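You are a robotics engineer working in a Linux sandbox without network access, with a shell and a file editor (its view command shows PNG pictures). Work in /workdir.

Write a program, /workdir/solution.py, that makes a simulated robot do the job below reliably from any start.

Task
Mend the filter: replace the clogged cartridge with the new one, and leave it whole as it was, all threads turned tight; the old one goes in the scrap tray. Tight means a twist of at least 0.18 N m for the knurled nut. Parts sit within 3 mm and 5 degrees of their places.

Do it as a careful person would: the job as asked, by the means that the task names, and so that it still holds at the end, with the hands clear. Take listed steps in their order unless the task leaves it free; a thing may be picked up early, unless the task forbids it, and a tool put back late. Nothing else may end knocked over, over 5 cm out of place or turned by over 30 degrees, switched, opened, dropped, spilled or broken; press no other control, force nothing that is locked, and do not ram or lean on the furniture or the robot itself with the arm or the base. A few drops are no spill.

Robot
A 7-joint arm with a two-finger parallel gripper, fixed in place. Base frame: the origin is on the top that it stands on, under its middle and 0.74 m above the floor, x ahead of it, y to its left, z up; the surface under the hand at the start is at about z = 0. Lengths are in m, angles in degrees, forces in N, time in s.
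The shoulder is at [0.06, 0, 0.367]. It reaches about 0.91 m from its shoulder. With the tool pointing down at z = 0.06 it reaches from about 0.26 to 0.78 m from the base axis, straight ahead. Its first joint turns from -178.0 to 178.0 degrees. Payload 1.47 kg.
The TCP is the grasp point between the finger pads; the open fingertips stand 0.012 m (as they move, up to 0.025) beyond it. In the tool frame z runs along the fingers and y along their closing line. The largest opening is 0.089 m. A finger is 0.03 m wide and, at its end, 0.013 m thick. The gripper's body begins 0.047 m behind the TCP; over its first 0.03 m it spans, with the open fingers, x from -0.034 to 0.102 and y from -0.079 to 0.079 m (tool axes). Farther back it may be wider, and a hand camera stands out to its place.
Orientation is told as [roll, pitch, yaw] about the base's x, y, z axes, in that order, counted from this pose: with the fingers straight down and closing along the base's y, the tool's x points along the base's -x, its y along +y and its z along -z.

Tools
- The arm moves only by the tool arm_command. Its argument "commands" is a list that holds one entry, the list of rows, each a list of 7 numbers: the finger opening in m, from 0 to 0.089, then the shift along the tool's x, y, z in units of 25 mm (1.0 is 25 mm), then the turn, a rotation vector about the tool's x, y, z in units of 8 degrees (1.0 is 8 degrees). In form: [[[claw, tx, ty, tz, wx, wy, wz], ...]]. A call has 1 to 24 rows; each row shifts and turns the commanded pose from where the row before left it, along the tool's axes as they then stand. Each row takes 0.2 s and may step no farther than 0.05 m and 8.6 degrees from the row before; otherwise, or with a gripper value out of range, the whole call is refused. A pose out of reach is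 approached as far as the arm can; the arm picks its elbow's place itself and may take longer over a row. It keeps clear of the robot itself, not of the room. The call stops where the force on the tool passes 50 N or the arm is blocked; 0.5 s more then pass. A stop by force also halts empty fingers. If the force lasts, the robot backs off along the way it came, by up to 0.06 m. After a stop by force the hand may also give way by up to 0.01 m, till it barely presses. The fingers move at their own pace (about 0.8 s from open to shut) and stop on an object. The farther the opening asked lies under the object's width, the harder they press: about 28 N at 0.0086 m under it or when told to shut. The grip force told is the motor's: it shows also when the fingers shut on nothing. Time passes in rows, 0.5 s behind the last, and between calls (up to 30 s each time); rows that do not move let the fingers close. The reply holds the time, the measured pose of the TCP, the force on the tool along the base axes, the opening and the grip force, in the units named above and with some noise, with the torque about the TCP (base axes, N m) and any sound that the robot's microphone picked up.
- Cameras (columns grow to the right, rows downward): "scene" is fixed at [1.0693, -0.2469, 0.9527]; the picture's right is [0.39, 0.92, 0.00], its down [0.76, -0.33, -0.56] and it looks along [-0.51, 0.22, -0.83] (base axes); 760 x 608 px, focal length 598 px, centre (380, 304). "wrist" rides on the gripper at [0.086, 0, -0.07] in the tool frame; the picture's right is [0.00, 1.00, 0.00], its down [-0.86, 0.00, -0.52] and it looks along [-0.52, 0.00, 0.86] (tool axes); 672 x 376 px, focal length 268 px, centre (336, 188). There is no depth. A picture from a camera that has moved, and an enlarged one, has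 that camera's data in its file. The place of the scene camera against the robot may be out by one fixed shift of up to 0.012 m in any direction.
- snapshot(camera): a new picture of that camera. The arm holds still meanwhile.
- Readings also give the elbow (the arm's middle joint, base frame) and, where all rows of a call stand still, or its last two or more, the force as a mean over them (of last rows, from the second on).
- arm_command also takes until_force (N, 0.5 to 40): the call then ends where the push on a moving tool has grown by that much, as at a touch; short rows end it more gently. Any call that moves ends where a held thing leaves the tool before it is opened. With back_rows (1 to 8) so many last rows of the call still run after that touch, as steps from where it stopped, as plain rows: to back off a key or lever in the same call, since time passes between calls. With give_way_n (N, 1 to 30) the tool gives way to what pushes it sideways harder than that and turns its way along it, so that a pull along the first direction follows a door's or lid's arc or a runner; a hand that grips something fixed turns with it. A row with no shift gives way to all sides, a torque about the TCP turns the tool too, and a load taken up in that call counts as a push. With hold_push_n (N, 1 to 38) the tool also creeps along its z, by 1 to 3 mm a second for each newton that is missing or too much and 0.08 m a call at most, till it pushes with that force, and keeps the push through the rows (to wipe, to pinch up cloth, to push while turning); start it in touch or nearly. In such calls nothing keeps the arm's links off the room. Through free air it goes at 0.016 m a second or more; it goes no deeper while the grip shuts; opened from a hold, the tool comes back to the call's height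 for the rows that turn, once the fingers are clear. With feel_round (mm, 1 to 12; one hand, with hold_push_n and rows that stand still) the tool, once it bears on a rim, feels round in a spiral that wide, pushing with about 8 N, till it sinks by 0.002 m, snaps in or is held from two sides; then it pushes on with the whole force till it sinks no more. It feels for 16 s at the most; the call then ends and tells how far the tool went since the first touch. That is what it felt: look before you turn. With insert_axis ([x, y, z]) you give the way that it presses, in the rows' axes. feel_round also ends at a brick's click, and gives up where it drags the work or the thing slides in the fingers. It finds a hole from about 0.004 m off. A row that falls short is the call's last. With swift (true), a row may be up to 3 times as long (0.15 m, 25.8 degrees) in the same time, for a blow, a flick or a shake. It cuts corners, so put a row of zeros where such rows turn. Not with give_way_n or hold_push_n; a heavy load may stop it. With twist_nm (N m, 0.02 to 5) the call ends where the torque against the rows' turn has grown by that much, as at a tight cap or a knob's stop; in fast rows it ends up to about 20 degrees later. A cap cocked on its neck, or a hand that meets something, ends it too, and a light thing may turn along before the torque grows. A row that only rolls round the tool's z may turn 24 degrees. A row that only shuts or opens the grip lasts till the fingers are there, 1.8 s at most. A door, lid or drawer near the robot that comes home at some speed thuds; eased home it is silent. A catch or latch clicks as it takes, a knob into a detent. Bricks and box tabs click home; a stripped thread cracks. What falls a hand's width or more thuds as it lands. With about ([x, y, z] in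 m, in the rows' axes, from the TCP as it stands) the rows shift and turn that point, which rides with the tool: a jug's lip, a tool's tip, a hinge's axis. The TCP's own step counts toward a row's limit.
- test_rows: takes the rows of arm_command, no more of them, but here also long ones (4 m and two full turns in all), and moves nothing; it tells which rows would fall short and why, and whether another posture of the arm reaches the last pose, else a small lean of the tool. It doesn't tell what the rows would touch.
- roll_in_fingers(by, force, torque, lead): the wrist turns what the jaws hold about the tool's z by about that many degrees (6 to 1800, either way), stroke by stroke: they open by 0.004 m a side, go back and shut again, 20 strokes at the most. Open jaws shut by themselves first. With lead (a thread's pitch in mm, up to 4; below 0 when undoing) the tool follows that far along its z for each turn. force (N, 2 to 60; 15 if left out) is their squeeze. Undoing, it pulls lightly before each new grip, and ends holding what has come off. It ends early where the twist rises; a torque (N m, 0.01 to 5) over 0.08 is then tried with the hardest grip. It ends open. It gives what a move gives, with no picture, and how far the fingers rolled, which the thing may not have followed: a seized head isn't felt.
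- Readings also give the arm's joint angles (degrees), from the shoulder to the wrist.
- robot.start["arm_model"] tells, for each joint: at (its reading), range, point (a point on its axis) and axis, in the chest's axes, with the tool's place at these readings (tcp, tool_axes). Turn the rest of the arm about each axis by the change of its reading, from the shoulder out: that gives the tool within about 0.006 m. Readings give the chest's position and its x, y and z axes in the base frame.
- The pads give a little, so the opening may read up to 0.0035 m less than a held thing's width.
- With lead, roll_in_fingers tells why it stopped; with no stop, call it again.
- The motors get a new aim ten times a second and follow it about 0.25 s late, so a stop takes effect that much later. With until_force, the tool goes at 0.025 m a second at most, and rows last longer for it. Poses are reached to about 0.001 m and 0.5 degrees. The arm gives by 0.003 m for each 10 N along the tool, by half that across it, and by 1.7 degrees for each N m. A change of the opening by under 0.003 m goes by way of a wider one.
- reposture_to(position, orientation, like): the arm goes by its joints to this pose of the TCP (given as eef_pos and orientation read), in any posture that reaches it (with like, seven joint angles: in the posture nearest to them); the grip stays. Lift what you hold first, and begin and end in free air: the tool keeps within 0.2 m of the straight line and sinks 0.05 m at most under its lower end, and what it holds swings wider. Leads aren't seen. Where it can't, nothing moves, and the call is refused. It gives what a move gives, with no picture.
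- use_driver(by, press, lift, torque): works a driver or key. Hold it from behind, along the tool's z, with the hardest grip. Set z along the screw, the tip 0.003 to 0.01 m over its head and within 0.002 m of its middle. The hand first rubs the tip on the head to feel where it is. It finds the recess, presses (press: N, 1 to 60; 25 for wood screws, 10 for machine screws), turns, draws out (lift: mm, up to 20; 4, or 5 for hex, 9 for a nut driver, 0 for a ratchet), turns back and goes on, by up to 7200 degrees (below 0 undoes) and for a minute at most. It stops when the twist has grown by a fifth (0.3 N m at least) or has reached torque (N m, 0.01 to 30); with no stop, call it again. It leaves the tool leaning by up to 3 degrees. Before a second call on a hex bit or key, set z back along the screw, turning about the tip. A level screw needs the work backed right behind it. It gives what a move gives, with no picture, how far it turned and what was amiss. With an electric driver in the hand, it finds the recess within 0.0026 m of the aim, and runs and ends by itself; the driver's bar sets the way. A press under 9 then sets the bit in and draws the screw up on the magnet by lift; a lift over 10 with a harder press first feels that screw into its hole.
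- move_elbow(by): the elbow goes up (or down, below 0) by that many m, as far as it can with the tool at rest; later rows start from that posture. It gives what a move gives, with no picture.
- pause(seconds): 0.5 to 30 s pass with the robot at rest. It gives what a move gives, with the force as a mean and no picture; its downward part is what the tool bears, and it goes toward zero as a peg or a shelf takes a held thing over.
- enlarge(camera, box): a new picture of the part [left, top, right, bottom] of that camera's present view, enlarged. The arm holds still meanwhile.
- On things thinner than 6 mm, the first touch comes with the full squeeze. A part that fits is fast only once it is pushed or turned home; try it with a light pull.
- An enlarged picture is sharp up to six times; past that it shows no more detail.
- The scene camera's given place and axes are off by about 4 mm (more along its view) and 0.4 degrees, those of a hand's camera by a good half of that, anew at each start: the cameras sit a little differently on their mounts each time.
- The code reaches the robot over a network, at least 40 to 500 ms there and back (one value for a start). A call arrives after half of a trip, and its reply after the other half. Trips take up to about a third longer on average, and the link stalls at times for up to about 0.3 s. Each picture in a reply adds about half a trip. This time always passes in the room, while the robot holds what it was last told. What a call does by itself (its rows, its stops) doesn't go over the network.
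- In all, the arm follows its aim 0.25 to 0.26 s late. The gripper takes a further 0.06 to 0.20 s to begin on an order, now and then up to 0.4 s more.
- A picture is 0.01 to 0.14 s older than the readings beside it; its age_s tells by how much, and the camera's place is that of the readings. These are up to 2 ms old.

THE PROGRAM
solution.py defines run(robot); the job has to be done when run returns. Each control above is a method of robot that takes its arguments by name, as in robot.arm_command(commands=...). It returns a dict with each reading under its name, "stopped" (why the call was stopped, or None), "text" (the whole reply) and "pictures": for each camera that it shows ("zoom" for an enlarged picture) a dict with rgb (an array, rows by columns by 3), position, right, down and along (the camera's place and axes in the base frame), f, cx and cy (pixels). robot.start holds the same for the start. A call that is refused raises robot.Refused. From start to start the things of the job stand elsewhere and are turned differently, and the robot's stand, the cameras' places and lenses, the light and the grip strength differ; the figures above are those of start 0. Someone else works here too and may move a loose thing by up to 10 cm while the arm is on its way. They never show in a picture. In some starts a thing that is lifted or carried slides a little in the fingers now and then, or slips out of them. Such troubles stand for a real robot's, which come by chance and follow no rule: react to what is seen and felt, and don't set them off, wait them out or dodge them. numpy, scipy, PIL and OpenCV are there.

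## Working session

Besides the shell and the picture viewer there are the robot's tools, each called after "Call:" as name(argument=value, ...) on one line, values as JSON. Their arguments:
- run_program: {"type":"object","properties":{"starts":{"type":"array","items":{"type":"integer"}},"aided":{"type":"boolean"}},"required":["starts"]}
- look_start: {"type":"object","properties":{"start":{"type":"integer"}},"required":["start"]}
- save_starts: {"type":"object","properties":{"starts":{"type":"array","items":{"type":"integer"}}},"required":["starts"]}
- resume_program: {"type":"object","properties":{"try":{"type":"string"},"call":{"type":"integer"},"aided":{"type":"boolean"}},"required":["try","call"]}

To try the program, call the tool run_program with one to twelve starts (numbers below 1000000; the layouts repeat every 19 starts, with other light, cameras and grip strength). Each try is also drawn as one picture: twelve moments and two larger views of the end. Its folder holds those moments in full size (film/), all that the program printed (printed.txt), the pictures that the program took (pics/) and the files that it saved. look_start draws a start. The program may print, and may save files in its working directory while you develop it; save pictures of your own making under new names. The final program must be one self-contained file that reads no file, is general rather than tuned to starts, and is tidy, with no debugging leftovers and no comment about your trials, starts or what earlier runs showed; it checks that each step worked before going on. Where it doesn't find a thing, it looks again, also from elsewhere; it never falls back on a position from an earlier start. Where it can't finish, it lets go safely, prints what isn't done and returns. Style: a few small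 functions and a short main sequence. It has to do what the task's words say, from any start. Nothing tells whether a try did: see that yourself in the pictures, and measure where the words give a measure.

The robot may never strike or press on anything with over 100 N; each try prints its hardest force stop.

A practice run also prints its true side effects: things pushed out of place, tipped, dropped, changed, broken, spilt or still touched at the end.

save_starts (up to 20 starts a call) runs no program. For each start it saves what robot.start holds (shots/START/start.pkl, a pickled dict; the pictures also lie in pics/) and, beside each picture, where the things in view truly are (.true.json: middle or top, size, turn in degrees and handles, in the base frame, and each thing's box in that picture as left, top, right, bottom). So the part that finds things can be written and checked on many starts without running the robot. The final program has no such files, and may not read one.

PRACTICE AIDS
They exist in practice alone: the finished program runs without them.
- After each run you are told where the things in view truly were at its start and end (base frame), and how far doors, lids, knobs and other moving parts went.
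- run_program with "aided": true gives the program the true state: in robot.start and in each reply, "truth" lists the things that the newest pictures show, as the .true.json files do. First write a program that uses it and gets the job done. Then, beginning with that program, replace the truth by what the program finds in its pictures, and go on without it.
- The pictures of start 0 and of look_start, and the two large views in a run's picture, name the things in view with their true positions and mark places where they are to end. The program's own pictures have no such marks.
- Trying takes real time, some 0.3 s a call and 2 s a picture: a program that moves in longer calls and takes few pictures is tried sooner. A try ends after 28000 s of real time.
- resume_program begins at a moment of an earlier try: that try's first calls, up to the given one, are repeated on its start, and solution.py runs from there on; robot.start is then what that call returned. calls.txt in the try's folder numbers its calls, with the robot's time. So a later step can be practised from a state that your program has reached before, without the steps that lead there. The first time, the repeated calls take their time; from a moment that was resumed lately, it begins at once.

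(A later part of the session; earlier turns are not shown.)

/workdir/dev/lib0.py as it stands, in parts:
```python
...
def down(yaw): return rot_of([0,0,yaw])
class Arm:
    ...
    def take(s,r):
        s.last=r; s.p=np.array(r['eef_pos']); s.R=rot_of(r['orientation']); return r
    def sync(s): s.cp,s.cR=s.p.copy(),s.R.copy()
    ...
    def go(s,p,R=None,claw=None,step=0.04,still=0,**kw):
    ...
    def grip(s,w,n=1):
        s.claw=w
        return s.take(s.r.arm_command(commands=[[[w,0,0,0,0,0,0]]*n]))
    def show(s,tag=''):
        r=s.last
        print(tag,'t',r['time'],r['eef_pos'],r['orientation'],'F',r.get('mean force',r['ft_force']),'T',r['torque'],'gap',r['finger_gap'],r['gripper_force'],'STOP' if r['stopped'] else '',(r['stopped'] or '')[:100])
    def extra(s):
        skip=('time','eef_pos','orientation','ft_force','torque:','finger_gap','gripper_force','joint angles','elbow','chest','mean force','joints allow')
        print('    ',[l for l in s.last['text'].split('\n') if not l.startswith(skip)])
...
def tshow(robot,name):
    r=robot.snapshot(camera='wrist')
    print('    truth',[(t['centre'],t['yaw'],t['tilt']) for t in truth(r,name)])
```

```bash
cd /workdir; cut -c1-400 $(ls -d runs/* | tail -1)/printed.txt | head -40
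```

```text
rep t 4.9 [0.55, 0.0196, 0.3297] [-0.2, 0.0, 179.9] F [-0.3, 0.8, 0.4] T [0.02, 0.01, 0.0] gap 0.0887 0.0  
over t 6.4 [0.55, 0.0226, 0.2504] [-0.2, 0.0, -179.9] F [-0.2, 0.0, -0.5] T [-0.01, 0.01, -0.01] gap 0.0887 0.1  
  p t 7.8 [0.5499, 0.0224, 0.2508] [-0.2, 0.0, -179.9] F [0.0, -0.24, -0.11] T [0.02, -0.01, -0.03] gap 0.0887 0.0  
  p t 9.3 [0.5499, 0.0224, 0.2508] [-0.2, 0.0, -179.9] F [-0.07, 0.02, -0.04] T [0.02, 0.0, 0.01] gap 0.0887 0.1  
  p t 10.7 [0.5499, 0.0224, 0.2508] [-0.2, 0.0, -179.9] F [-0.01, 0.01, -0.01] T [0.03, -0.01, -0.02] gap 0.0887 0.1  
  p t 12.2 [0.5499, 0.0224, 0.2508] [-0.2, 0.0, -179.9] F [0.02, -0.16, 0.14] T [0.0, 0.0, -0.03] gap 0.0887 0.1  
  p t 13.6 [0.5499, 0.0224, 0.2508] [-0.2, 0.0, -179.9] F [0.02, 0.08, 0.39] T [-0.04, -0.02, 0.03] gap 0.0887 0.1  
over t 15.7 [0.4867, 0.0204, 0.1901] [-0.2, -0.1, -179.9] F [0.3, 1.0, 1.0] T [-0.01, 0.0, 0.0] gap 0.0399 0.0  
  g t 16.8 [0.4867, 0.0204, 0.1901] [-0.2, -0.1, -179.9] F [-0.25, -0.17, -0.06] T [0.01, -0.01, 0.01] gap 0.0399 0.0  
  g t 18.0 [0.4867, 0.0204, 0.1901] [-0.2, -0.1, -179.9] F [-0.04, 0.03, 0.22] T [0.02, 0.0, 0.05] gap 0.0399 0.0  
  g t 19.1 [0.4867, 0.0204, 0.1901] [-0.2, -0.1, -179.9] F [0.32, -0.02, 0.29] T [0.0, 0.05, 0.0] gap 0.0399 0.0  
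  g t 20.3 [0.4867, 0.0204, 0.1901] [-0.2, -0.1, -179.9] F [-0.06, -0.03, -0.17] T [-0.01, 0.02, 0.03] gap 0.0399 0.2  
  g t 21.4 [0.4867, 0.0204, 0.1901] [-0.2, -0.1, -179.9] F [-0.12, -0.05, 0.34] T [0.04, 0.01, -0.04] gap 0.0399 0.0  
slow t 23.6 [0.4862, 0.0197, 0.1799] [-0.2, -0.1, -179.9] F [-0.2, -0.3, 0.5] T [0.03, -0.02, -0.02] gap 0.0399 0.1  
  p t 26.5 [0.4863, 0.0197, 0.1801] [-0.2, -0.1, -179.9] F [-0.08, -0.05, -0.02] T [0.01, -0.03, -0.02] gap 0.0399 0.0  
  p t 29.4 [0.4863, 0.0197, 0.1801] [-0.2, -0.1, -179.9] F [0.07, 0.05, 0.0] T [0.0, 0.0, 0.01] gap 0.0399 0.0  
  p t 32.4 [0.4863, 0.0197, 0.1801] [-0.2, -0.1, -179.9] F [0.24, 0.04, -0.01] T [0.01, 0.0, 0.01] gap 0.0399 0.0  
down t 33.9 [0.4865, 0.0208, 0.1536] [-0.2, -0.2, -179.9] F [-0.5, 1.5, 0.0] T [-0.01, -0.03, 0.01] gap 0.0399 0.1  
grip t 35.8 [0.4866, 0.0199, 0.1539] [-0.1, -0.1, 180.0] F [-0.11, -0.87, -0.03] T [0.05, -0.02, 0.0] gap 0.028 21.5  
roll t 72.9 [0.4855, 0.0198, 0.1548] [-0.4, -0.2, -180.0] F [0.03, 0.01, -0.2] T [0.02, -0.01, 0.0] gap 0.0419 0.0  
     ['fingers rolled: -360.0', 'strokes: 4']
    truth [([0.486, 0.02, 0.134], 0.0, 0), ([0.614, 0.02, 0.133], 0.0, 0)]
roll t 135.6 [0.4856, 0.0197, 0.1562] [-1.0, 0.2, -179.7] F [-0.15, -0.16, 0.11] T [0.01, -0.02, 0.0] gap 0.0419 0.0  
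     ['fingers rolled: -720.0', 'strokes: 6']
    truth [([0.486, 0.02, 0.136], 0.0, 0), ([0.614, 0.02, 0.133], 0.0, 0)]
time: 135.6
eef_pos: [0.4856, 0.0197, 0.1562]
orientation: [-1.0, 0.2, -179.7]
ft_force: [0.4, -1.6, 0.3]
mean force: [-0.15, -0.16, 0.11]
torque: [0.01, -0.02, 0.0]
finger_gap: 0.0419
gripper_force: 0.0
joint angles: [1.0, 9.0, 1.3, 138.1, 1.5, 32.7, 0.7]
elbow: [0.1606, 0.0046, 0.6508]
chest position: [0.0001, 0.0001, 0.3669]
chest axes: [[1.0, 0.0, 0.0], [0.0, 1.0, 0.0], [0.0, 0.0, 1.0]]
fingers rolled: -720.0
strokes: 6
```

```bash
cd /workdir; cat runs/004_start0/calls.txt | tail -5; cat dev/lib0.py > solution.py; cat >> solution.py <<'E'
import time
def run(robot):
    a=Arm(robot)
    for i in range(6):
        a.sync()
        a.go([0.486,0.02,a.p[2]],down(180),claw=0.042,still=1); a.show('align')
        t=time.time()
        a.take(robot.roll_in_fingers(by=-1800,force=15,lead=-1.0)); a.show('roll'); a.extra(); tshow(robot,'knurled nut')
        print('real',time.time()-t)
        if a.last['finger_gap']<0.03: break
    robot.enlarge(camera='wrist',box=[236,150,436,300])
    a.sync(); a.claw=0.022
    a.go(a.p+[0,0,0.03],step=0.005); a.show('lift'); tshow(robot,'knurled nut')
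    robot.enlarge(camera='wrist',box=[236,130,436,280])
E
```

```text
21 36.3 s enlarge
22 72.9 s roll_in_fingers
23 73.3 s snapshot
24 135.6 s roll_in_fingers
25 136.0 s snapshot
```

Call:
resume_program(try="004_start0", call=24, aided=true)

```text
start 0: the program ran to its end; ended at 261 s after 10 calls; force stops 0; side effects: pf nut is still touched; picture: runs/005_start0/film.png
truly, at the start (base frame, m): new cartridge middle [0.699, -0.058, 0.035], turned -28.0 degrees; filter hood middle [0.55, 0.02, 0.09], turned 0.0 degrees; knurled nut middle [0.486, 0.02, 0.133], turned 0.0 degrees; knurled nut middle [0.614, 0.02, 0.133], turned 0.0 degrees; clogged cartridge middle [0.55, 0.02, 0.065], turned 0.0 degrees; scrap tray top [0.847, -0.001, 0.004], turned 14.0 degrees; leaflet middle [0.237, 0.383, 0.133], turned 13.0 degrees
truly, at the end (base frame, m): new cartridge middle [0.699, -0.058, 0.035], turned -28.0 degrees; filter hood middle [0.55, 0.02, 0.09], turned 0.0 degrees; knurled nut middle [0.486, 0.019, 0.175], turned 141.0 degrees; knurled nut middle [0.614, 0.02, 0.133], turned 0.0 degrees; clogged cartridge middle [0.55, 0.02, 0.065], turned 0.0 degrees; scrap tray top [0.847, -0.001, 0.004], turned 14.0 degrees; scrap tray middle [0.847, -0.001, 0.018], turned 14.0 degrees; leaflet middle [0.237, 0.383, 0.133], turned 13.0 degrees
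align t 136.3 [0.4863, 0.0199, 0.1573] [-0.1, -0.2, -179.8] F [0.7, 0.3, 0.3] T [-0.02, -0.01, 0.0] gap 0.0423 0.0  
roll t 199.9 [0.4861, 0.0199, 0.16] [-0.5, -0.2, -20.5] F [0.18, -0.02, -0.12] T [0.0, -0.03, -0.01] gap 0.0423 0.1  
     ['fingers rolled: -880.0', 'strokes: 6']
    truth [([0.486, 0.02, 0.138], 158.0, 0), ([0.614, 0.02, 0.133], 0.0, 0)]
real 33.007392168045044
align t 205.7 [0.4861, 0.0201, 0.16] [0.0, 0.0, 180.0] F [0.5, 0.0, 0.4] T [-0.03, -0.02, 0.01] gap 0.0423 0.1  
roll t 255.6 [0.4871, 0.0194, 0.1675] [0.0, 0.0, -20.1] F [-0.8, 0.1, -1.0] T [0.02, 0.01, 0.0] gap 0.0274 27.7 STOP it has come off its thread and is still held
     ['fingers rolled: -700.0', 'strokes: 5', 'stopped: it has come off its thread and is still held']
    truth [([0.487, 0.02, 0.145], 141.0, 0), ([0.614, 0.02, 0.133], 0.0, 0)]
real 28.98901605606079
lift t 259.1 [0.4861, 0.0191, 0.1975] [-0.1, 0.0, -20.2] F [0.1, 0.3, 0.4] T [0.04, -0.01, 0.0] gap 0.0274 17.3  
    truth [([0.486, 0.019, 0.175], 141.0, 0), ([0.614, 0.02, 0.133], 0.0, 0)]
```

```bash
cd /workdir; D=$(ls -d runs/* | tail -1); cut -c1-400 $D/printed.txt | head -40; ls $D/pics
```

```text
align t 136.3 [0.4863, 0.0199, 0.1573] [-0.1, -0.2, -179.8] F [0.7, 0.3, 0.3] T [-0.02, -0.01, 0.0] gap 0.0423 0.0  
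roll t 199.9 [0.4861, 0.0199, 0.16] [-0.5, -0.2, -20.5] F [0.18, -0.02, -0.12] T [0.0, -0.03, -0.01] gap 0.0423 0.1  
     ['fingers rolled: -880.0', 'strokes: 6']
    truth [([0.486, 0.02, 0.138], 158.0, 0), ([0.614, 0.02, 0.133], 0.0, 0)]
real 33.007392168045044
align t 205.7 [0.4861, 0.0201, 0.16] [0.0, 0.0, 180.0] F [0.5, 0.0, 0.4] T [-0.03, -0.02, 0.01] gap 0.0423 0.1  
roll t 255.6 [0.4871, 0.0194, 0.1675] [0.0, 0.0, -20.1] F [-0.8, 0.1, -1.0] T [0.02, 0.01, 0.0] gap 0.0274 27.7 STOP it has come off its thread and is still held
     ['fingers rolled: -700.0', 'strokes: 5', 'stopped: it has come off its thread and is still held']
    truth [([0.487, 0.02, 0.145], 141.0, 0), ([0.614, 0.02, 0.133], 0.0, 0)]
real 28.98901605606079
lift t 259.1 [0.4861, 0.0191, 0.1975] [-0.1, 0.0, -20.2] F [0.1, 0.3, 0.4] T [0.04, -0.01, 0.0] gap 0.0274 17.3  
    truth [([0.486, 0.019, 0.175], 141.0, 0), ([0.614, 0.02, 0.133], 0.0, 0)]
037_wrist.json
037_wrist.png
041_wrist.json
041_wrist.png
042_zoom.json
042_zoom.png
044_wrist.json
044_wrist.png
045_zoom.json
045_zoom.png
```

View /workdir/runs/005_start0/pics/044_wrist.png

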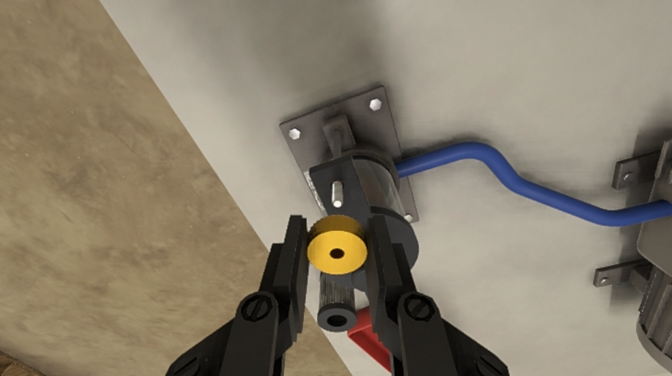

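View /workdir/runs/005_start0/pics/045_zoom.png

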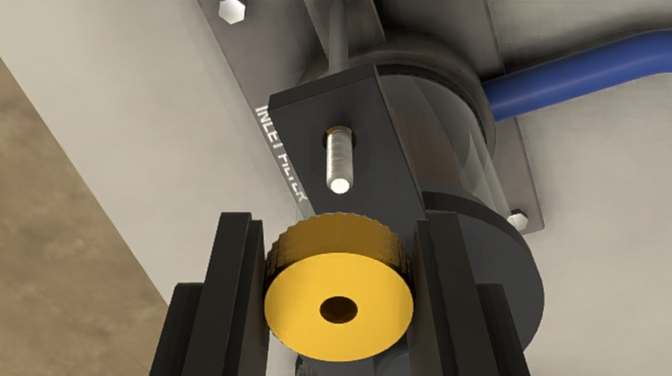

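```bash
cd /workdir; cat runs/005_start0/calls.txt | tail -3; cat dev/lib0.py > solution.py; cat >> solution.py <<'E'
def undo(a,xy):
    for i in range(6):
        a.sync()
        a.go([*xy,a.p[2]],down(180),claw=0.042,still=1); a.show('align')
        a.take(a.r.roll_in_fingers(by=-1800,force=15 if i else 40,lead=-1.0)); a.show('roll'); a.extra(); tshow(a.r,'knurled nut')
        if a.last['finger_gap']<0.03: break
    a.sync(); a.claw=0.02
    a.go(a.p+[0,0,0.03],step=0.005); a.show('lift'); tshow(a.r,'knurled nut')
def park(a,xy):
    a.go([*xy,a.cp[2]],down(180))
    a.go([*xy,0.04])
    a.go([*xy,0.02],step=0.002,until_force=3); a.show('touch')
    a.grip(0.05); a.sync()
    a.go([*xy,0.07]); tshow(a.r,'knurled nut')
    a.r.enlarge(camera='wrist',box=[236,100,436,250])
    a.go([*xy,0.2])
def run(robot):
    a=Arm(robot); a.claw=0.02
    park(a,[0.41,-0.05])
    a.go([0.614,0.02,0.2],claw=0.042)
    a.go([0.614,0.02,0.153],step=0.01)
    undo(a,[0.614,0.02])
    park(a,[0.41,0.01])
    a.go([0.55,0.02,0.2],down(90),claw=0.045,still=1)
    robot.enlarge(camera='wrist',box=[186,110,486,280])
    a.go([0.55,0.02,0.154],step=0.01,still=1); a.show('knob')
    a.take(robot.pause(seconds=2)); a.show('empty')
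    a.grip(0.0); a.show('grip')
    robot.snapshot(camera='wrist')
    a.go([0.55,0.02,0.184],step=0.005,until_force=15); a.show('lift')
    a.take(robot.pause(seconds=2)); a.show('weigh')
    tshow(robot,'filter hood')
    a.go([0.55,0.02,0.29],step=0.02); a.show('lift');tshow(robot,'filter hood')
    robot.enlarge(camera='scene',box=[320,170,490,380])
    a.go([0.40,0.13,0.29]); a.go([0.40,0.13,0.14]); a.go([0.40,0.13,0.11],step=0.002,until_force=4); a.show('touch')
    a.grip(0.05); a.sync(); a.go([0.40,0.13,0.2]); tshow(robot,'filter hood')
    a.go([0.55,0.02,0.2],claw=0.075,still=1); robot.snapshot(camera='wrist')
    robot.enlarge(camera='wrist',box=[186,60,486,230])
    a.go([0.55,0.02,0.2],down(180),still=1); robot.snapshot(camera='wrist')
    a.go([0.55,0.02,0.105],step=0.02,until_force=5); a.show('cart')
    a.grip(0.0); a.show('grip'); robot.snapshot(camera='wrist')
    a.go([0.55,0.02,0.13],step=0.002,until_force=25); a.show('lift')
    a.take(robot.pause(seconds=2)); a.show('weigh')
    a.go([0.55,0.02,0.24]); tshow(robot,'clogged cartridge')
    robot.enlarge(camera='scene',box=[350,250,460,380])
    a.go([0.55,-0.05,0.24]); robot.enlarge(camera='scene',box=[350,250,460,380])
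E
```

```text
32 259.1 s arm_command
33 259.5 s snapshot
34 260.2 s enlarge
```

Call:
resume_program(try="005_start0", call=32, aided=true)

```text
start 0: the program ran to its end; ended at 568 s after 62 calls; force stops 1, the hardest at 50 N; side effects: none; picture: runs/006_start0/film.png
truly, at the start (base frame, m): new cartridge middle [0.699, -0.058, 0.035], turned -28.0 degrees; filter hood middle [0.55, 0.02, 0.09], turned 0.0 degrees; knurled nut middle [0.486, 0.02, 0.133], turned 0.0 degrees; knurled nut middle [0.614, 0.02, 0.133], turned 0.0 degrees; clogged cartridge middle [0.55, 0.02, 0.065], turned 0.0 degrees; scrap tray top [0.847, -0.001, 0.004], turned 14.0 degrees; leaflet middle [0.237, 0.383, 0.133], turned 13.0 degrees
truly, at the end (base frame, m): new cartridge middle [0.699, -0.058, 0.035], turned -28.0 degrees; filter hood middle [0.549, 0.02, 0.09], turned 0.0 degrees; knurled nut middle [0.328, -0.037, 0.008], turned -158.0 degrees; knurled nut middle [0.856, 0.266, 0.008], turned -20.0 degrees; clogged cartridge middle [0.55, 0.02, 0.065], turned 0.0 degrees; scrap tray top [0.847, -0.001, 0.004], turned 14.0 degrees; leaflet middle [0.237, 0.383, 0.133], turned 13.0 degrees
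s: 5']
    truth [([0.328, -0.037, 0.008], -158.0, 180), ([0.614, 0.02, 0.138], -176.0, 0)]
align t 443.5 [0.6144, 0.0201, 0.1571] [-0.6, -0.3, 39.8] F [0.5, -0.1, -0.9] T [0.0, 0.01, 0.01] gap 0.0413 0.1  
roll t 503.3 [0.614, 0.0192, 0.1628] [0.3, -0.7, 19.9] F [-0.1, 0.1, -0.3] T [0.01, -0.03, 0.02] gap 0.0275 27.8 STOP it has come off its thread and is still held
     ['fingers rolled: -700.0', 'strokes: 5', 'stopped: it has come off its thread and is still held']
    truth [([0.328, -0.037, 0.008], -158.0, 180), ([0.614, 0.019, 0.144], 162.0, 1)]
lift t 506.1 [0.6143, 0.0197, 0.1933] [0.3, -0.7, 19.9] F [0.9, -0.2, -0.8] T [0.01, -0.02, 0.01] gap 0.0275 27.0  
    truth [([0.328, -0.037, 0.008], -158.0, 180), ([0.615, 0.02, 0.174], 162.0, 1)]
touch t 511.2 [0.5853, 0.0174, 0.1734] [0.1, -0.7, 42.0] F [-0.1, -0.1, -0.2] T [0.03, 0.05, 0.0] gap 0.0275 27.8 STOP stopped in row 3: the force on the tool changed by as much as was asked; the commanded pose now lies
    truth [([0.328, -0.037, 0.008], -158.0, 180), ([0.797, 0.195, 0.014], -107.0, 90)]
knob t 520.9 [0.4378, 0.0121, 0.1832] [-2.1, -2.6, 51.3] F [-0.1, -0.3, 0.6] T [-0.03, -0.01, -0.01] gap 0.0448 0.0  
empty t 523.9 [0.4379, 0.0119, 0.1832] [-2.1, -2.6, 51.3] F [-0.11, -0.08, 0.15] T [-0.02, -0.03, 0.03] gap 0.0448 0.1  
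grip t 525.6 [0.4379, 0.0118, 0.1831] [-2.1, -2.6, 51.3] F [0.1, -0.12, -0.21] T [0.02, 0.0, 0.0] gap 0.0 22.2  
lift t 528.4 [0.4362, 0.011, 0.2134] [-2.3, -2.5, 51.3] F [-0.6, -0.3, 0.3] T [-0.01, -0.02, 0.01] gap 0.0 22.8  
weigh t 531.4 [0.4362, 0.0112, 0.2132] [-2.2, -2.5, 51.3] F [-0.13, 0.05, 0.07] T [-0.02, -0.01, -0.01] gap 0.0 22.5  
    truth [([0.549, 0.02, 0.09], 0.0, 0)]
lift t 534.2 [0.43, 0.0115, 0.3189] [-2.3, -2.5, 51.4] F [-0.4, -0.3, 0.3] T [0.04, -0.02, 0.0] gap 0.0 23.0  
    truth [([0.549, 0.02, 0.09], 0.0, 0)]
touch t 543.6 [0.3918, 0.1933, 0.1365] [-2.2, -2.5, 51.3] F [0.5, -0.4, -0.2] T [-0.01, 0.0, -0.02] gap 0.0 22.8  
    truth [([0.549, 0.02, 0.09], 0.0, 0)]
cart t 554.2 [0.5212, 0.0399, 0.1869] [-2.1, -2.4, 50.5] F [0.7, -0.4, 0.2] T [0.02, -0.01, 0.01] gap 0.075 0.0  
grip t 555.9 [0.5214, 0.04, 0.187] [-2.1, -2.5, 50.6] F [-0.36, 0.08, -0.05] T [-0.01, 0.0, -0.01] gap 0.0 22.7  
lift t 560.1 [0.519, 0.0401, 0.2126] [-2.1, -2.4, 50.5] F [0.0, -0.7, -0.1] T [0.0, 0.01, -0.01] gap 0.0 22.9  
weigh t 563.0 [0.5189, 0.0402, 0.2125] [-2.1, -2.5, 50.6] F [0.01, -0.07, 0.11] T [0.03, -0.01, 0.0] gap 0.0 22.9  
    truth [([0.55, 0.02, 0.065], 0.0, 0)]
```

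```bash
cd /workdir; D=$(ls -d runs/* | tail -1); cut -c1-300 $D/printed.txt | head -22; ls $D/pics/*.png
```

```text
touch t 296.8 [0.4189, -0.0549, 0.0255] [-0.4, 0.3, -165.0] F [-0.1, -0.1, 0.9] T [0.0, 0.03, 0.0] gap 0.019 0.1 STOP stopped in row 9: the force on the tool changed by as much as was asked; the commanded pose now lies
    truth [([0.328, -0.037, 0.008], -158.0, 180), ([0.614, 0.02, 0.133], 0.0, 0)]
align t 308.4 [0.6138, 0.0196, 0.1525] [-0.1, 0.1, 179.8] F [-1.0, -0.6, -0.3] T [0.01, -0.02, -0.01] gap 0.0425 0.1  
roll t 375.0 [0.6143, 0.0203, 0.1547] [-0.8, -0.2, 9.9] F [-0.1, 0.22, -0.11] T [-0.03, -0.01, 0.03] gap 0.0421 0.0  
     ['fingers rolled: -910.0', 'strokes: 6']
    truth [([0.328, -0.037, 0.008], -158.0, 180), ([0.614, 0.02, 0.136], -170.0, 0)]
align t 377.9 [0.6143, 0.0211, 0.1555] [-1.2, -0.1, 40.7] F [0.0, 0.2, 0.1] T [0.0, -0.04, 0.05] gap 0.0421 0.0  
roll t 441.1 [0.6139, 0.0207, 0.1569] [-0.5, -0.5, 20.8] F [0.28, -0.09, -0.07] T [-0.03, 0.01, 0.03] gap 0.0413 0.1  
     ['fingers rolled: -700.0', 'strokes: 5']
    truth [([0.328, -0.037, 0.008], -158.0, 180), ([0.614, 0.02, 0.138], -176.0, 0)]
align t 443.5 [0.6144, 0.0201, 0.1571] [-0.6, -0.3, 39.8] F [0.5, -0.1, -0.9] T [0.0, 0.01, 0.01] gap 0.0413 0.1  
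roll t 503.3 [0.614, 0.0192, 0.1628] [0.3, -0.7, 19.9] F [-0.1, 0.1, -0.3] T [0.01, -0.03, 0.02] gap 0.0275 27.8 STOP it has come off its thread and is still held
     ['fingers rolled: -700.0', 'strokes: 5', 'stopped: it has come off its thread and is still held']
    truth [([0.328, -0.037, 0.008], -158.0, 180), ([0.614, 0.019, 0.144], 162.0, 1)]
lift t 506.1 [0.6143, 0.0197, 0.1933] [0.3, -0.7, 19.9] F [0.9, -0.2, -0.8] T [0.01, -0.02, 0.01] gap 0.0275 27.0  
    truth [([0.328, -0.037, 0.008], -158.0, 180), ([0.615, 0.02, 0.174], 162.0, 1)]
touch t 511.2 [0.5853, 0.0174, 0.1734] [0.1, -0.7, 42.0] F [-0.1, -0.1, -0.2] T [0.03, 0.05, 0.0] gap 0.0275 27.8 STOP stopped in row 3: the force on the tool changed by as much as was asked; the commanded pose now lies
    truth [([0.328, -0.037, 0.008], -158.0, 180), ([0.797, 0.195, 0.014], -107.0, 90)]
knob t 520.9 [0.4378, 0.0121, 0.1832] [-2.1, -2.6, 51.3] F [-0.1, -0.3, 0.6] T [-0.03, -0.01, -0.01] gap 0.0448 0.0  
empty t 523.9 [0.4379, 0.0119, 0.1832] [-2.1, -2.6, 51.3] F [-0.11, -0.08, 0.15] T [-0.02, -0.03, 0.03] gap 0.0448 0.1  
grip t 525.6 [0.4379, 0.0118, 0.1831] [-2.1, -2.6, 51.3] F [0.1, -0.12, -0.21] T [0.02, 0.0, 0.0] gap 0.0 22.2  
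lift t 528.4 [0.4362, 0.011, 0.2134] [-2.3, -2.5, 51.3] F [-0.6, -0.3, 0.3] T [-0.01, -0.02, 0.01] gap 0.0 22.8  
runs/006_start0/pics/051_wrist.png
runs/006_start0/pics/052_zoom.png
runs/006_start0/pics/060_wrist.png
runs/006_start0/pics/064_wrist.png
runs/006_start0/pics/068_wrist.png
runs/006_start0/pics/070_wrist.png
runs/006_start0/pics/076_wrist.png
runs/006_start0/pics/077_zoom.png
runs/006_start0/pics/080_zoom.png
runs/006_start0/pics/084_wrist.png
runs/006_start0/pics/088_wrist.png
runs/006_start0/pics/090_wrist.png
runs/006_start0/pics/091_zoom.png
runs/006_start0/pics/097_wrist.png
runs/006_start0/pics/099_wrist.png
runs/006_start0/pics/100_zoom.png
runs/006_start0/pics/102_wrist.png
runs/006_start0/pics/105_wrist.png
runs/006_start0/pics/110_wrist.png
runs/006_start0/pics/111_zoom.png
runs/006_start0/pics/113_zoom.png
```

```bash
cd /workdir; sed -n 30,75p runs/006_start0/calls.txt | cut -c1-200
```

```text
30 287.4 s snapshot
31 288.1 s enlarge
32 290.4 s arm_command
33 292.3 s arm_command
34 294.1 s arm_command
35 296.8 s arm_command
36 298.4 s arm_command
37 299.7 s arm_command
38 300.1 s snapshot
39 300.8 s enlarge
40 302.8 s arm_command
41 304.9 s arm_command
42 306.9 s arm_command
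43 308.4 s arm_command
44 375.0 s roll_in_fingers
45 375.4 s snapshot
46 377.9 s arm_command
47 441.1 s roll_in_fingers
48 441.6 s snapshot
49 443.5 s arm_command
50 503.3 s roll_in_fingers
51 503.7 s snapshot
52 506.1 s arm_command
53 506.5 s snapshot
54 508.5 s arm_command
55 509.6 s arm_command
56 511.2 s arm_command
57 512.8 s arm_command
58 514.5 s arm_command
59 514.9 s snapshot
60 515.6 s enlarge
61 517.5 s arm_command
62 518.8 s arm_command
63 519.3 s enlarge
64 520.9 s arm_command
65 523.9 s pause
66 525.6 s arm_command
67 526.0 s snapshot
68 528.4 s arm_command
69 531.4 s pause
70 531.8 s snapshot
71 534.2 s arm_command
72 534.6 s snapshot
73 535.3 s enlarge
74 537.7 s arm_command
75 539.4 s arm_command
```

View /workdir/runs/006_start0/film.png

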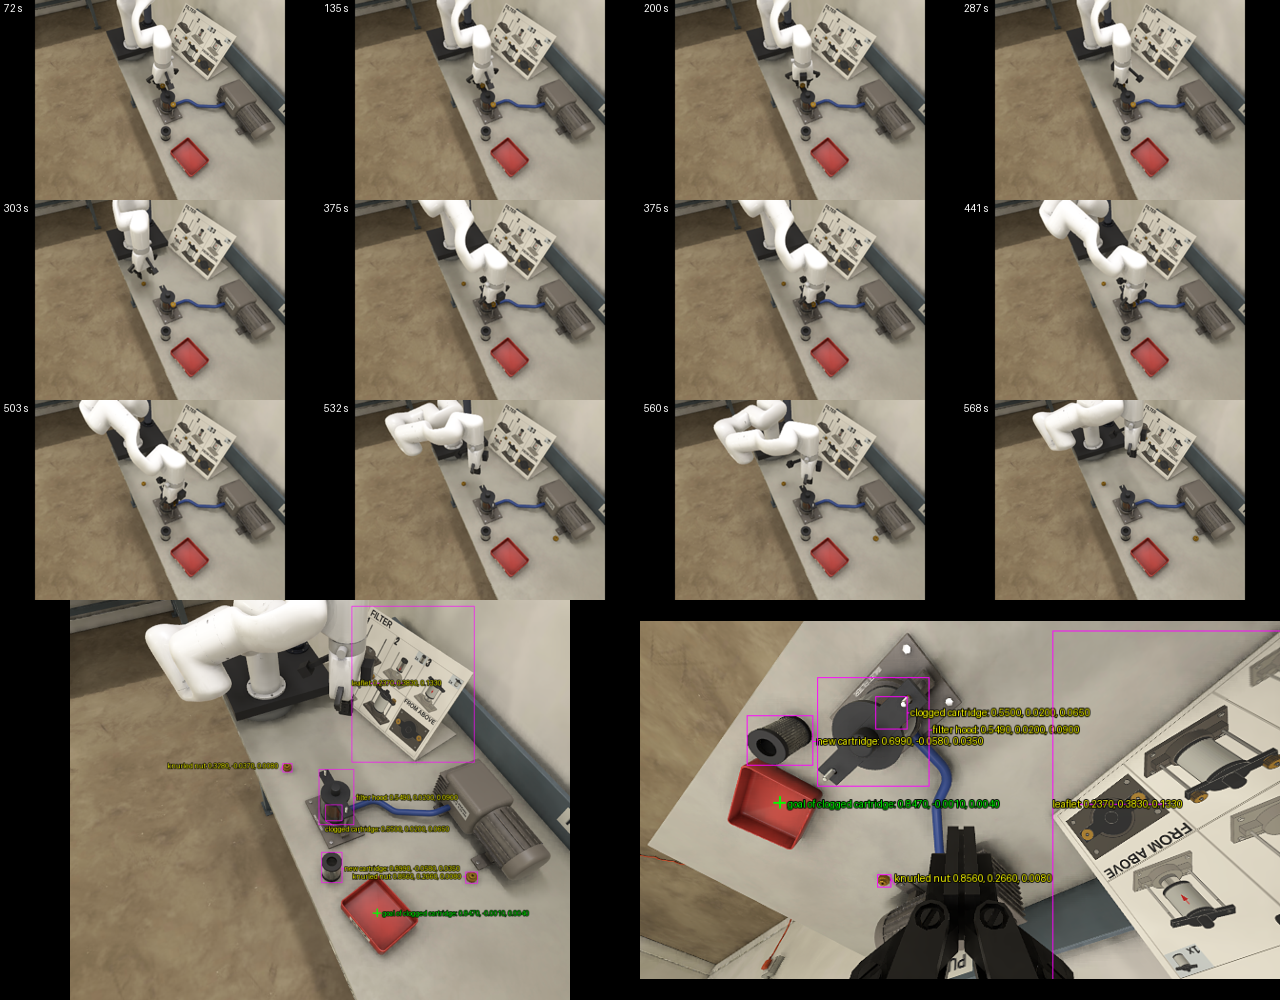

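```bash
cd /workdir; sed -n 20,34p runs/006_start0/calls.txt | cut -c1-200; echo; cat runs/005_start0/calls.txt | sed -n 20,34p;  cat dev/lib0.py > solution.py; cat >> solution.py <<'E'
def run(robot):
    a=Arm(robot); a.claw=0.02
    print(robot.start['text'])
    tshow(robot,'knurled nut')
    a.grip(0.0); a.show('grip')
    a.go([0.41,-0.05,a.cp[2]],down(180)); print(a.last['text'])
    tshow(robot,'knurled nut')
E
```

```text
20 34.7 s arm_command
21 35.0 s enlarge
22 71.6 s roll_in_fingers
23 71.8 s snapshot
24 135.0 s roll_in_fingers
25 136.1 s arm_command
26 199.7 s roll_in_fingers
27 199.9 s snapshot
28 205.3 s arm_command
29 287.2 s roll_in_fingers
30 287.4 s snapshot
31 288.1 s enlarge
32 290.4 s arm_command
33 292.3 s arm_command
34 294.1 s arm_command

20 34.7 s arm_command
21 35.0 s enlarge
22 71.6 s roll_in_fingers
23 71.8 s snapshot
24 135.0 s roll_in_fingers
25 136.3 s arm_command
26 199.9 s roll_in_fingers
27 200.3 s snapshot
28 205.7 s arm_command
29 255.6 s roll_in_fingers
30 256.0 s snapshot
31 256.7 s enlarge
32 259.1 s arm_command
33 259.5 s snapshot
34 260.2 s enlarge
```

Call:
resume_program(try="006_start0", call=32, aided=true)

```text
start 0: the program ran to its end; ended at 296 s after 4 calls; force stops 0; side effects: none; picture: runs/007_start0/film.png
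truly, at the start (base frame, m): new cartridge middle [0.699, -0.058, 0.035], turned -28.0 degrees; filter hood middle [0.55, 0.02, 0.09], turned 0.0 degrees; knurled nut middle [0.486, 0.02, 0.133], turned 0.0 degrees; knurled nut middle [0.614, 0.02, 0.133], turned 0.0 degrees; clogged cartridge middle [0.55, 0.02, 0.065], turned 0.0 degrees; scrap tray top [0.847, -0.001, 0.004], turned 14.0 degrees; leaflet middle [0.237, 0.383, 0.133], turned 13.0 degrees
truly, at the end (base frame, m): new cartridge middle [0.699, -0.058, 0.035], turned -28.0 degrees; filter hood middle [0.55, 0.02, 0.09], turned 0.0 degrees; knurled nut middle [0.387, 0.21, 0.014], turned 106.0 degrees; knurled nut middle [0.614, 0.02, 0.133], turned 0.0 degrees; clogged cartridge middle [0.55, 0.02, 0.065], turned 0.0 degrees; scrap tray top [0.847, -0.001, 0.004], turned 14.0 degrees
time: 290.4
eef_pos: [0.4843, 0.0198, 0.1942]
orientation: [-0.5, 0.9, -142.7]
ft_force: [0.6, 0.4, -1.5]
torque: [0.01, -0.01, 0.0]
finger_gap: 0.0277
gripper_force: 16.8
joint angles: [-2.5, 3.5, 4.8, 137.2, 1.0, 38.9, -35.7]
elbow: [0.1316, 0.004, 0.6557]
joints allow a turn about the tool's z of: [210.0, -140.0]
chest position: [0.0001, 0.0001, 0.3669]
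chest axes: [[1.0, 0.0, 0.0], [0.0, 1.0, 0.0], [0.0, 0.0, 1.0]]
    truth [([0.485, 0.02, 0.164], 9.0, 2), ([0.614, 0.02, 0.133], 0.0, 0)]
grip t 292.8 [0.4845, 0.02, 0.1941] [-0.5, 0.9, -142.7] F [0.28, 0.12, -0.27] T [-0.02, -0.01, 0.0] gap 0.0 23.1 STOP stopped in row 1: the held thing left the tool; the commanded pose is now the measured one
time: 294.7
eef_pos: [0.4093, -0.0487, 0.1961]
orientation: [0.0, 0.3, 180.0]
ft_force: [-0.5, -0.8, -1.3]
torque: [-0.02, -0.02, 0.03]
finger_gap: 0.0
gripper_force: 22.8
joint angles: [-8.2, -9.5, 0.3, 151.5, 0.1, 37.7, -8.0]
elbow: [0.0624, -0.0, 0.6627]
joints allow a turn about the tool's z of: [190.0, -170.0]
chest position: [0.0001, 0.0001, 0.3669]
chest axes: [[1.0, 0.0, 0.0], [0.0, 1.0, 0.0], [0.0, 0.0, 1.0]]
    truth [([0.387, 0.209, 0.014], 106.0, 90), ([0.614, 0.02, 0.133], 0.0, 0)]
```

```bash
cd /workdir; D=$(ls -d runs/* | tail -1); cut -c1-300 $D/printed.txt | head -22; tail -12 $D/calls.txt
```

```text
time: 290.4
eef_pos: [0.4843, 0.0198, 0.1942]
orientation: [-0.5, 0.9, -142.7]
ft_force: [0.6, 0.4, -1.5]
torque: [0.01, -0.01, 0.0]
finger_gap: 0.0277
gripper_force: 16.8
joint angles: [-2.5, 3.5, 4.8, 137.2, 1.0, 38.9, -35.7]
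elbow: [0.1316, 0.004, 0.6557]
joints allow a turn about the tool's z of: [210.0, -140.0]
chest position: [0.0001, 0.0001, 0.3669]
chest axes: [[1.0, 0.0, 0.0], [0.0, 1.0, 0.0], [0.0, 0.0, 1.0]]
    truth [([0.485, 0.02, 0.164], 9.0, 2), ([0.614, 0.02, 0.133], 0.0, 0)]
grip t 292.8 [0.4845, 0.02, 0.1941] [-0.5, 0.9, -142.7] F [0.28, 0.12, -0.27] T [-0.02, -0.01, 0.0] gap 0.0 23.1 STOP stopped in row 1: the held thing left the tool; the commanded pose is now the measured one
time: 294.7
eef_pos: [0.4093, -0.0487, 0.1961]
orientation: [0.0, 0.3, 180.0]
ft_force: [-0.5, -0.8, -1.3]
torque: [-0.02, -0.02, 0.03]
finger_gap: 0.0
gripper_force: 22.8
joint angles: [-8.2, -9.5, 0.3, 151.5, 0.1, 37.7, -8.0]
25 136.1 s arm_command
26 199.7 s roll_in_fingers
27 199.9 s snapshot
28 205.3 s arm_command
29 287.2 s roll_in_fingers
30 287.4 s snapshot
31 288.1 s enlarge
32 290.4 s arm_command
33 290.9 s snapshot
34 292.8 s arm_command
35 294.7 s arm_command
36 295.1 s snapshot
```

```bash
cd /workdir; cat dev/lib0.py > solution.py; cat >> solution.py <<'E'
def run(robot):
    a=Arm(robot); a.claw=0.02
    print(robot.start['text'])
    tshow(robot,'knurled nut')
    robot.enlarge(camera='wrist',box=[236,150,436,300])
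    for i in range(8):
        a.go(a.cp+[0,0,0.003],still=3); a.show('up'); tshow(robot,'knurled nut')
E
```

```text
(no output)
```

Call:
resume_program(try="006_start0", call=29, aided=true)

```text
start 0: the program ran to its end; ended at 308 s after 18 calls; force stops 0; side effects: pf nut is still touched; picture: runs/008_start0/film.png
truly, at the start (base frame, m): new cartridge middle [0.699, -0.058, 0.035], turned -28.0 degrees; filter hood middle [0.55, 0.02, 0.09], turned 0.0 degrees; knurled nut middle [0.486, 0.02, 0.133], turned 0.0 degrees; knurled nut middle [0.614, 0.02, 0.133], turned 0.0 degrees; clogged cartridge middle [0.55, 0.02, 0.065], turned 0.0 degrees; scrap tray top [0.847, -0.001, 0.004], turned 14.0 degrees; leaflet middle [0.237, 0.383, 0.133], turned 13.0 degrees
truly, at the end (base frame, m): new cartridge middle [0.699, -0.058, 0.035], turned -28.0 degrees; filter hood middle [0.55, 0.02, 0.09], turned 0.0 degrees; knurled nut middle [0.485, 0.021, 0.16], turned 9.0 degrees; knurled nut middle [0.614, 0.02, 0.133], turned 0.0 degrees; clogged cartridge middle [0.55, 0.02, 0.065], turned 0.0 degrees; scrap tray top [0.847, -0.001, 0.004], turned 14.0 degrees; scrap tray middle [0.847, -0.001, 0.018], turned 14.0 degrees; leaflet middle [0.237, 0.383, 0.133], turned 13.0 degrees
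time: 287.2
eef_pos: [0.4852, 0.0207, 0.1631]
orientation: [-0.6, 0.8, -142.7]
ft_force: [0.6, 0.4, -0.9]
mean force: [0.09, -0.62, 0.14]
torque: [-0.04, 0.03, 0.02]
finger_gap: 0.0423
gripper_force: 0.0
joint angles: [-2.4, 8.0, 4.8, 138.0, 0.5, 33.7, -35.4]
elbow: [0.153, 0.0, 0.6491]
chest position: [0.0001, 0.0001, 0.3669]
chest axes: [[1.0, 0.0, 0.0], [0.0, 1.0, 0.0], [0.0, 0.0, 1.0]]
fingers rolled: -760.0
strokes: 9
    truth [([0.486, 0.02, 0.139], 8.0, 0), ([0.614, 0.02, 0.133], 0.0, 0)]
up t 290.7 [0.4858, 0.0202, 0.1658] [-0.3, 0.9, -142.8] F [1.25, -2.06, -0.03] T [-0.08, -0.03, -0.01] gap 0.0278 21.2  
    truth [([0.486, 0.02, 0.139], 9.0, 1), ([0.614, 0.02, 0.133], 0.0, 0)]
up t 293.1 [0.4855, 0.02, 0.1687] [-0.5, 0.8, -142.7] F [0.59, -0.61, -0.83] T [0.01, 0.0, 0.01] gap 0.0278 21.6  
    truth [([0.486, 0.02, 0.142], 9.0, 1), ([0.614, 0.02, 0.133], 0.0, 0)]
up t 295.5 [0.4862, 0.0203, 0.1718] [-0.5, 0.8, -142.8] F [-0.7, -1.07, -0.6] T [-0.07, 0.02, 0.0] gap 0.0278 22.1  
    truth [([0.486, 0.021, 0.145], 9.0, 1), ([0.614, 0.02, 0.133], 0.0, 0)]
up t 297.9 [0.4863, 0.0206, 0.1748] [-0.5, 0.8, -142.7] F [-0.42, -0.59, -0.5] T [-0.01, -0.02, -0.02] gap 0.0278 21.9  
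    truth [([0.486, 0.021, 0.148], 9.0, 1), ([0.614, 0.02, 0.133], 0.0, 0)]
up t 300.2 [0.4861, 0.0207, 0.1776] [-0.4, 0.7, -142.8] F [-0.53, -1.96, -0.94] T [-0.03, 0.02, 0.0] gap 0.0278 22.0  
    truth [([0.486, 0.021, 0.151], 9.0, 1), ([0.614, 0.02, 0.133], 0.0, 0)]
up t 302.6 [0.4859, 0.0205, 0.181] [-0.5, 0.9, -142.7] F [0.01, 0.1, -0.7] T [0.0, -0.01, -0.01] gap 0.0278 22.3  
    truth [([0.486, 0.021, 0.154], 9.0, 1), ([0.614, 0.02, 0.133], 0.0, 0)]
up t 305.0 [0.4858, 0.0205, 0.1838] [-0.5, 0.9, -142.7] F [-0.16, 0.03, -0.65] T [-0.02, -0.01, 0.01] gap 0.0278 22.2  
    truth [([0.486, 0.021, 0.157], 9.0, 1), ([0.614, 0.02, 0.133], 0.0, 0)]
up t 307.4 [0.4855, 0.0206, 0.1865] [-0.5, 0.9, -142.7] F [0.09, 0.13, -0.4] T [0.01, -0.02, -0.02] gap 0.0278 21.7  
    truth [([0.485, 0.021, 0.16], 9.0, 1), ([0.614, 0.02, 0.133], 0.0, 0)]
```

```bash
cd /workdir; D=$(ls -d runs/* | tail -1); cut -c1-300 $D/printed.txt | head -20
```

```text
time: 287.2
eef_pos: [0.4852, 0.0207, 0.1631]
orientation: [-0.6, 0.8, -142.7]
ft_force: [0.6, 0.4, -0.9]
mean force: [0.09, -0.62, 0.14]
torque: [-0.04, 0.03, 0.02]
finger_gap: 0.0423
gripper_force: 0.0
joint angles: [-2.4, 8.0, 4.8, 138.0, 0.5, 33.7, -35.4]
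elbow: [0.153, 0.0, 0.6491]
chest position: [0.0001, 0.0001, 0.3669]
chest axes: [[1.0, 0.0, 0.0], [0.0, 1.0, 0.0], [0.0, 0.0, 1.0]]
fingers rolled: -760.0
strokes: 9
    truth [([0.486, 0.02, 0.139], 8.0, 0), ([0.614, 0.02, 0.133], 0.0, 0)]
up t 290.7 [0.4858, 0.0202, 0.1658] [-0.3, 0.9, -142.8] F [1.25, -2.06, -0.03] T [-0.08, -0.03, -0.01] gap 0.0278 21.2  
    truth [([0.486, 0.02, 0.139], 9.0, 1), ([0.614, 0.02, 0.133], 0.0, 0)]
up t 293.1 [0.4855, 0.02, 0.1687] [-0.5, 0.8, -142.7] F [0.59, -0.61, -0.83] T [0.01, 0.0, 0.01] gap 0.0278 21.6  
    truth [([0.486, 0.02, 0.142], 9.0, 1), ([0.614, 0.02, 0.133], 0.0, 0)]
up t 295.5 [0.4862, 0.0203, 0.1718] [-0.5, 0.8, -142.8] F [-0.7, -1.07, -0.6] T [-0.07, 0.02, 0.0] gap 0.0278 22.1  
```

```bash
cd /workdir; cat > dev/lib0.py <<'E'
import numpy as np, pickle
from scipy.spatial.transform import Rotation as Rot
DOWN=np.diag([-1.,1.,-1.])
def rot_of(o): return Rot.from_euler('xyz',o,degrees=True).as_matrix()@DOWN
def ori_of(R): return Rot.from_matrix(R@DOWN).as_euler('xyz',degrees=True)
def down(yaw): return rot_of([0,0,yaw])
def wrap(a): return (a+180)%360-180
def azim(p): return np.degrees(np.arctan2(p[1],p[0]-0.06))
def yaw_of(R): return np.degrees(np.arctan2(-R[0,1],R[1,1]))
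def Rz(a): return Rot.from_euler('z',a,degrees=True).as_matrix()
class Arm:
    def __init__(s,robot):
        s.r=robot; s.take(robot.start); s.sync(); s.claw=min(0.089,s.last['finger_gap'])
    def take(s,r):
        s.last=r; s.p=np.array(r['eef_pos']); s.R=rot_of(r['orientation']); s.q=r['joint angles']; return r
    def sync(s): s.cp,s.cR=s.p.copy(),s.R.copy()
    def path(s,p,R,step):
        turn=wrap(yaw_of(R)-yaw_of(s.cR))
        end=s.q[6]+s.q[4]*np.cos(np.radians(s.q[5]))*0+wrap(azim(p)-azim(s.cp))-turn
        if abs(turn)>20:
            mid=wrap(azim(p)+180-yaw_of(R))
            turn+=360*round((end-mid)/360)
        rest=Rot.from_matrix((Rz(turn)@s.cR).T@R).as_rotvec()
        n=max(1,int(np.ceil(max(np.linalg.norm(p-s.cp)/step,(abs(turn)+np.degrees(np.linalg.norm(rest)))/8.4))))
        return [(s.cp+(p-s.cp)*i/n,Rz(turn*i/n)@s.cR@Rot.from_rotvec(rest*i/n).as_matrix()) for i in range(n+1)]
    def go(s,p,R=None,claw=None,step=0.04,still=0,**kw):
        p=np.array(p,float); R=s.cR if R is None else R
        if claw is not None: s.claw=claw
        P=s.path(p,R,step)
        rows=[[s.claw,*(R0.T@(p1-p0)/0.025).tolist(),*(Rot.from_matrix(R0.T@R1).as_rotvec(degrees=True)/8).tolist()] for (p0,R0),(p1,R1) in zip(P,P[1:])]+[[s.claw,0,0,0,0,0,0]]*still
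        for i in range(0,len(rows),24):
            r=s.take(s.r.arm_command(commands=[rows[i:i+24]],**kw))
            if r['stopped']: break
        s.cp,s.cR=p,R
        if r['stopped']: s.sync()
        if np.linalg.norm(s.p-s.cp)>0.006: print('SHORT',p,r['text']); raise SystemExit
        return r
    def settle(s,p,R=None,tol=0.0003,n=5,show=False):
        R=s.cR if R is None else R
        for i in range(n):
            e=np.array(p)-s.p
            dR=R@s.R.T
            if show: print('      err',np.round(e*1000,1),np.round(Rot.from_matrix(dR).as_rotvec(degrees=True),2))
            if np.abs(e).max()<tol: break
            s.go(s.cp+e*0.8,s.cR,still=1)
    def repose(s,p,R,like=None):
        kw={} if like is None else dict(like=like)
        r=s.take(s.r.reposture_to(position=[float(v) for v in p],orientation=[float(v) for v in ori_of(R)],**kw))
        s.cp,s.cR=np.array(p,float),R
    def grip(s,w,n=1):
        s.claw=w
        return s.take(s.r.arm_command(commands=[[[w,0,0,0,0,0,0]]*n]))
    def spin(s,by,rate=23.9,pre=[],post=[],**kw):
        n=int(np.ceil(abs(by)/rate))
        r=s.take(s.r.arm_command(commands=[pre+[[s.claw,0,0,0,0,0,by/n/8]]*n+post],**kw))
        s.cR=s.cR@Rz(by)
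        if r['stopped']: s.cR=s.R
        return r
    def show(s,tag=''):
        r=s.last
        print(tag,'t',r['time'],r['eef_pos'],r['orientation'],'F',r.get('mean force',r['ft_force']),'T',r['torque'],'gap',r['finger_gap'],r['gripper_force'],'q7',s.q[6],'STOP' if r['stopped'] else '',(r['stopped'] or '')[:60])
    def extra(s):
        skip=('time','eef_pos','orientation','ft_force','torque:','finger_gap','gripper_force','joint angles','elbow','chest','mean force','joints allow')
        print('    ',[l for l in s.last['text'].split('\n') if not l.startswith(skip)])
def truth(r,name): return [t for t in r['truth'] if t['name']==name]
def tshow(robot,name):
    r=robot.snapshot(camera='wrist')
    print('    truth',[(t['centre'],t['yaw'],t['tilt']) for t in truth(r,name)])
E
cat dev/lib0.py > solution.py; cat >> solution.py <<'E'
def undo(a,xy):
    a.go([*xy,0.19],down(azim(xy)+180-160),claw=0.04)
    a.go([*xy,0.153],step=0.01); a.settle([*xy,0.153],show=True); a.show('at nut')
    for i in range(9):
        a.grip(0.0); a.show(' grip')
        if i==0:
            a.spin(-20,rate=2); a.show(' break')
            a.spin(-300)
        else: a.spin(-320)
        a.show(' turned')
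        if i>=5:
            z=a.p[2]; cp=a.cp.copy()
            a.go(a.cp+[0,0,0.003],step=0.001,still=3); a.show('  pull'); tshow(a.r,'knurled nut')
            if a.last['mean force'][2]>-3: break
            a.go(cp)
        a.grip(0.036)
        a.spin(320); a.go(a.cp+[0,0,0.00089])
    a.go(a.cp+[0,0,0.03],step=0.005); a.show('lift'); tshow(a.r,'knurled nut')
def park(a,xy):
    a.go([*xy,a.cp[2]],down(180)); a.show('carry')
    a.go([*xy,0.04])
    a.go([*xy,0.02],step=0.002,until_force=3); a.show('touch')
    a.grip(0.05)
    a.go([*xy,0.07]); tshow(a.r,'knurled nut')
    a.r.enlarge(camera='wrist',box=[236,100,436,250])
    a.go([*xy,0.2])
def run(robot):
    a=Arm(robot)
    a.go(a.p+[0,0,0.05])
    a.go([0.55,0.02,0.33],down(180)); a.show('rep'); print(a.q)
    undo(a,[0.486,0.02])
    park(a,[0.41,-0.05])
    undo(a,[0.614,0.02])
    park(a,[0.41,0.01])
    a.go([0.55,0.02,0.2],down(90),claw=0.045,still=1)
    robot.enlarge(camera='wrist',box=[186,110,486,280])
    a.go([0.55,0.02,0.154],step=0.01,still=1); a.show('knob')
    a.take(robot.pause(seconds=2)); a.show('empty')
    a.grip(0.0); a.show('grip')
    robot.snapshot(camera='wrist')
    a.go([0.55,0.02,0.184],step=0.005,until_force=15); a.show('lift')
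    a.take(robot.pause(seconds=2)); a.show('weigh')
    tshow(robot,'filter hood')
    a.go([0.55,0.02,0.29],step=0.02); a.show('lift');tshow(robot,'filter hood')
    robot.enlarge(camera='scene',box=[320,170,490,380])
    a.go([0.40,0.13,0.29]); a.go([0.40,0.13,0.14]); a.go([0.40,0.13,0.11],step=0.002,until_force=4); a.show('touch')
    a.grip(0.05); a.go([0.40,0.13,0.2]); tshow(robot,'filter hood')
    a.go([0.55,0.02,0.2],claw=0.075,still=1); robot.snapshot(camera='wrist')
    robot.enlarge(camera='wrist',box=[186,60,486,230])
    a.go([0.55,0.02,0.2],down(180),still=1); robot.snapshot(camera='wrist')
    a.go([0.55,0.02,0.105],step=0.02,until_force=5); a.show('cart')
    a.grip(0.0); a.show('grip'); robot.snapshot(camera='wrist')
    a.go([0.55,0.02,0.13],step=0.002,until_force=25); a.show('lift')
    a.take(robot.pause(seconds=2)); a.show('weigh')
    a.go([0.55,0.02,0.24]); tshow(robot,'clogged cartridge')
    a.go([0.55,0.12,0.24]); robot.enlarge(camera='scene',box=[350,250,460,380]); robot.snapshot(camera='wrist')
E
```

```text
(no output)
```

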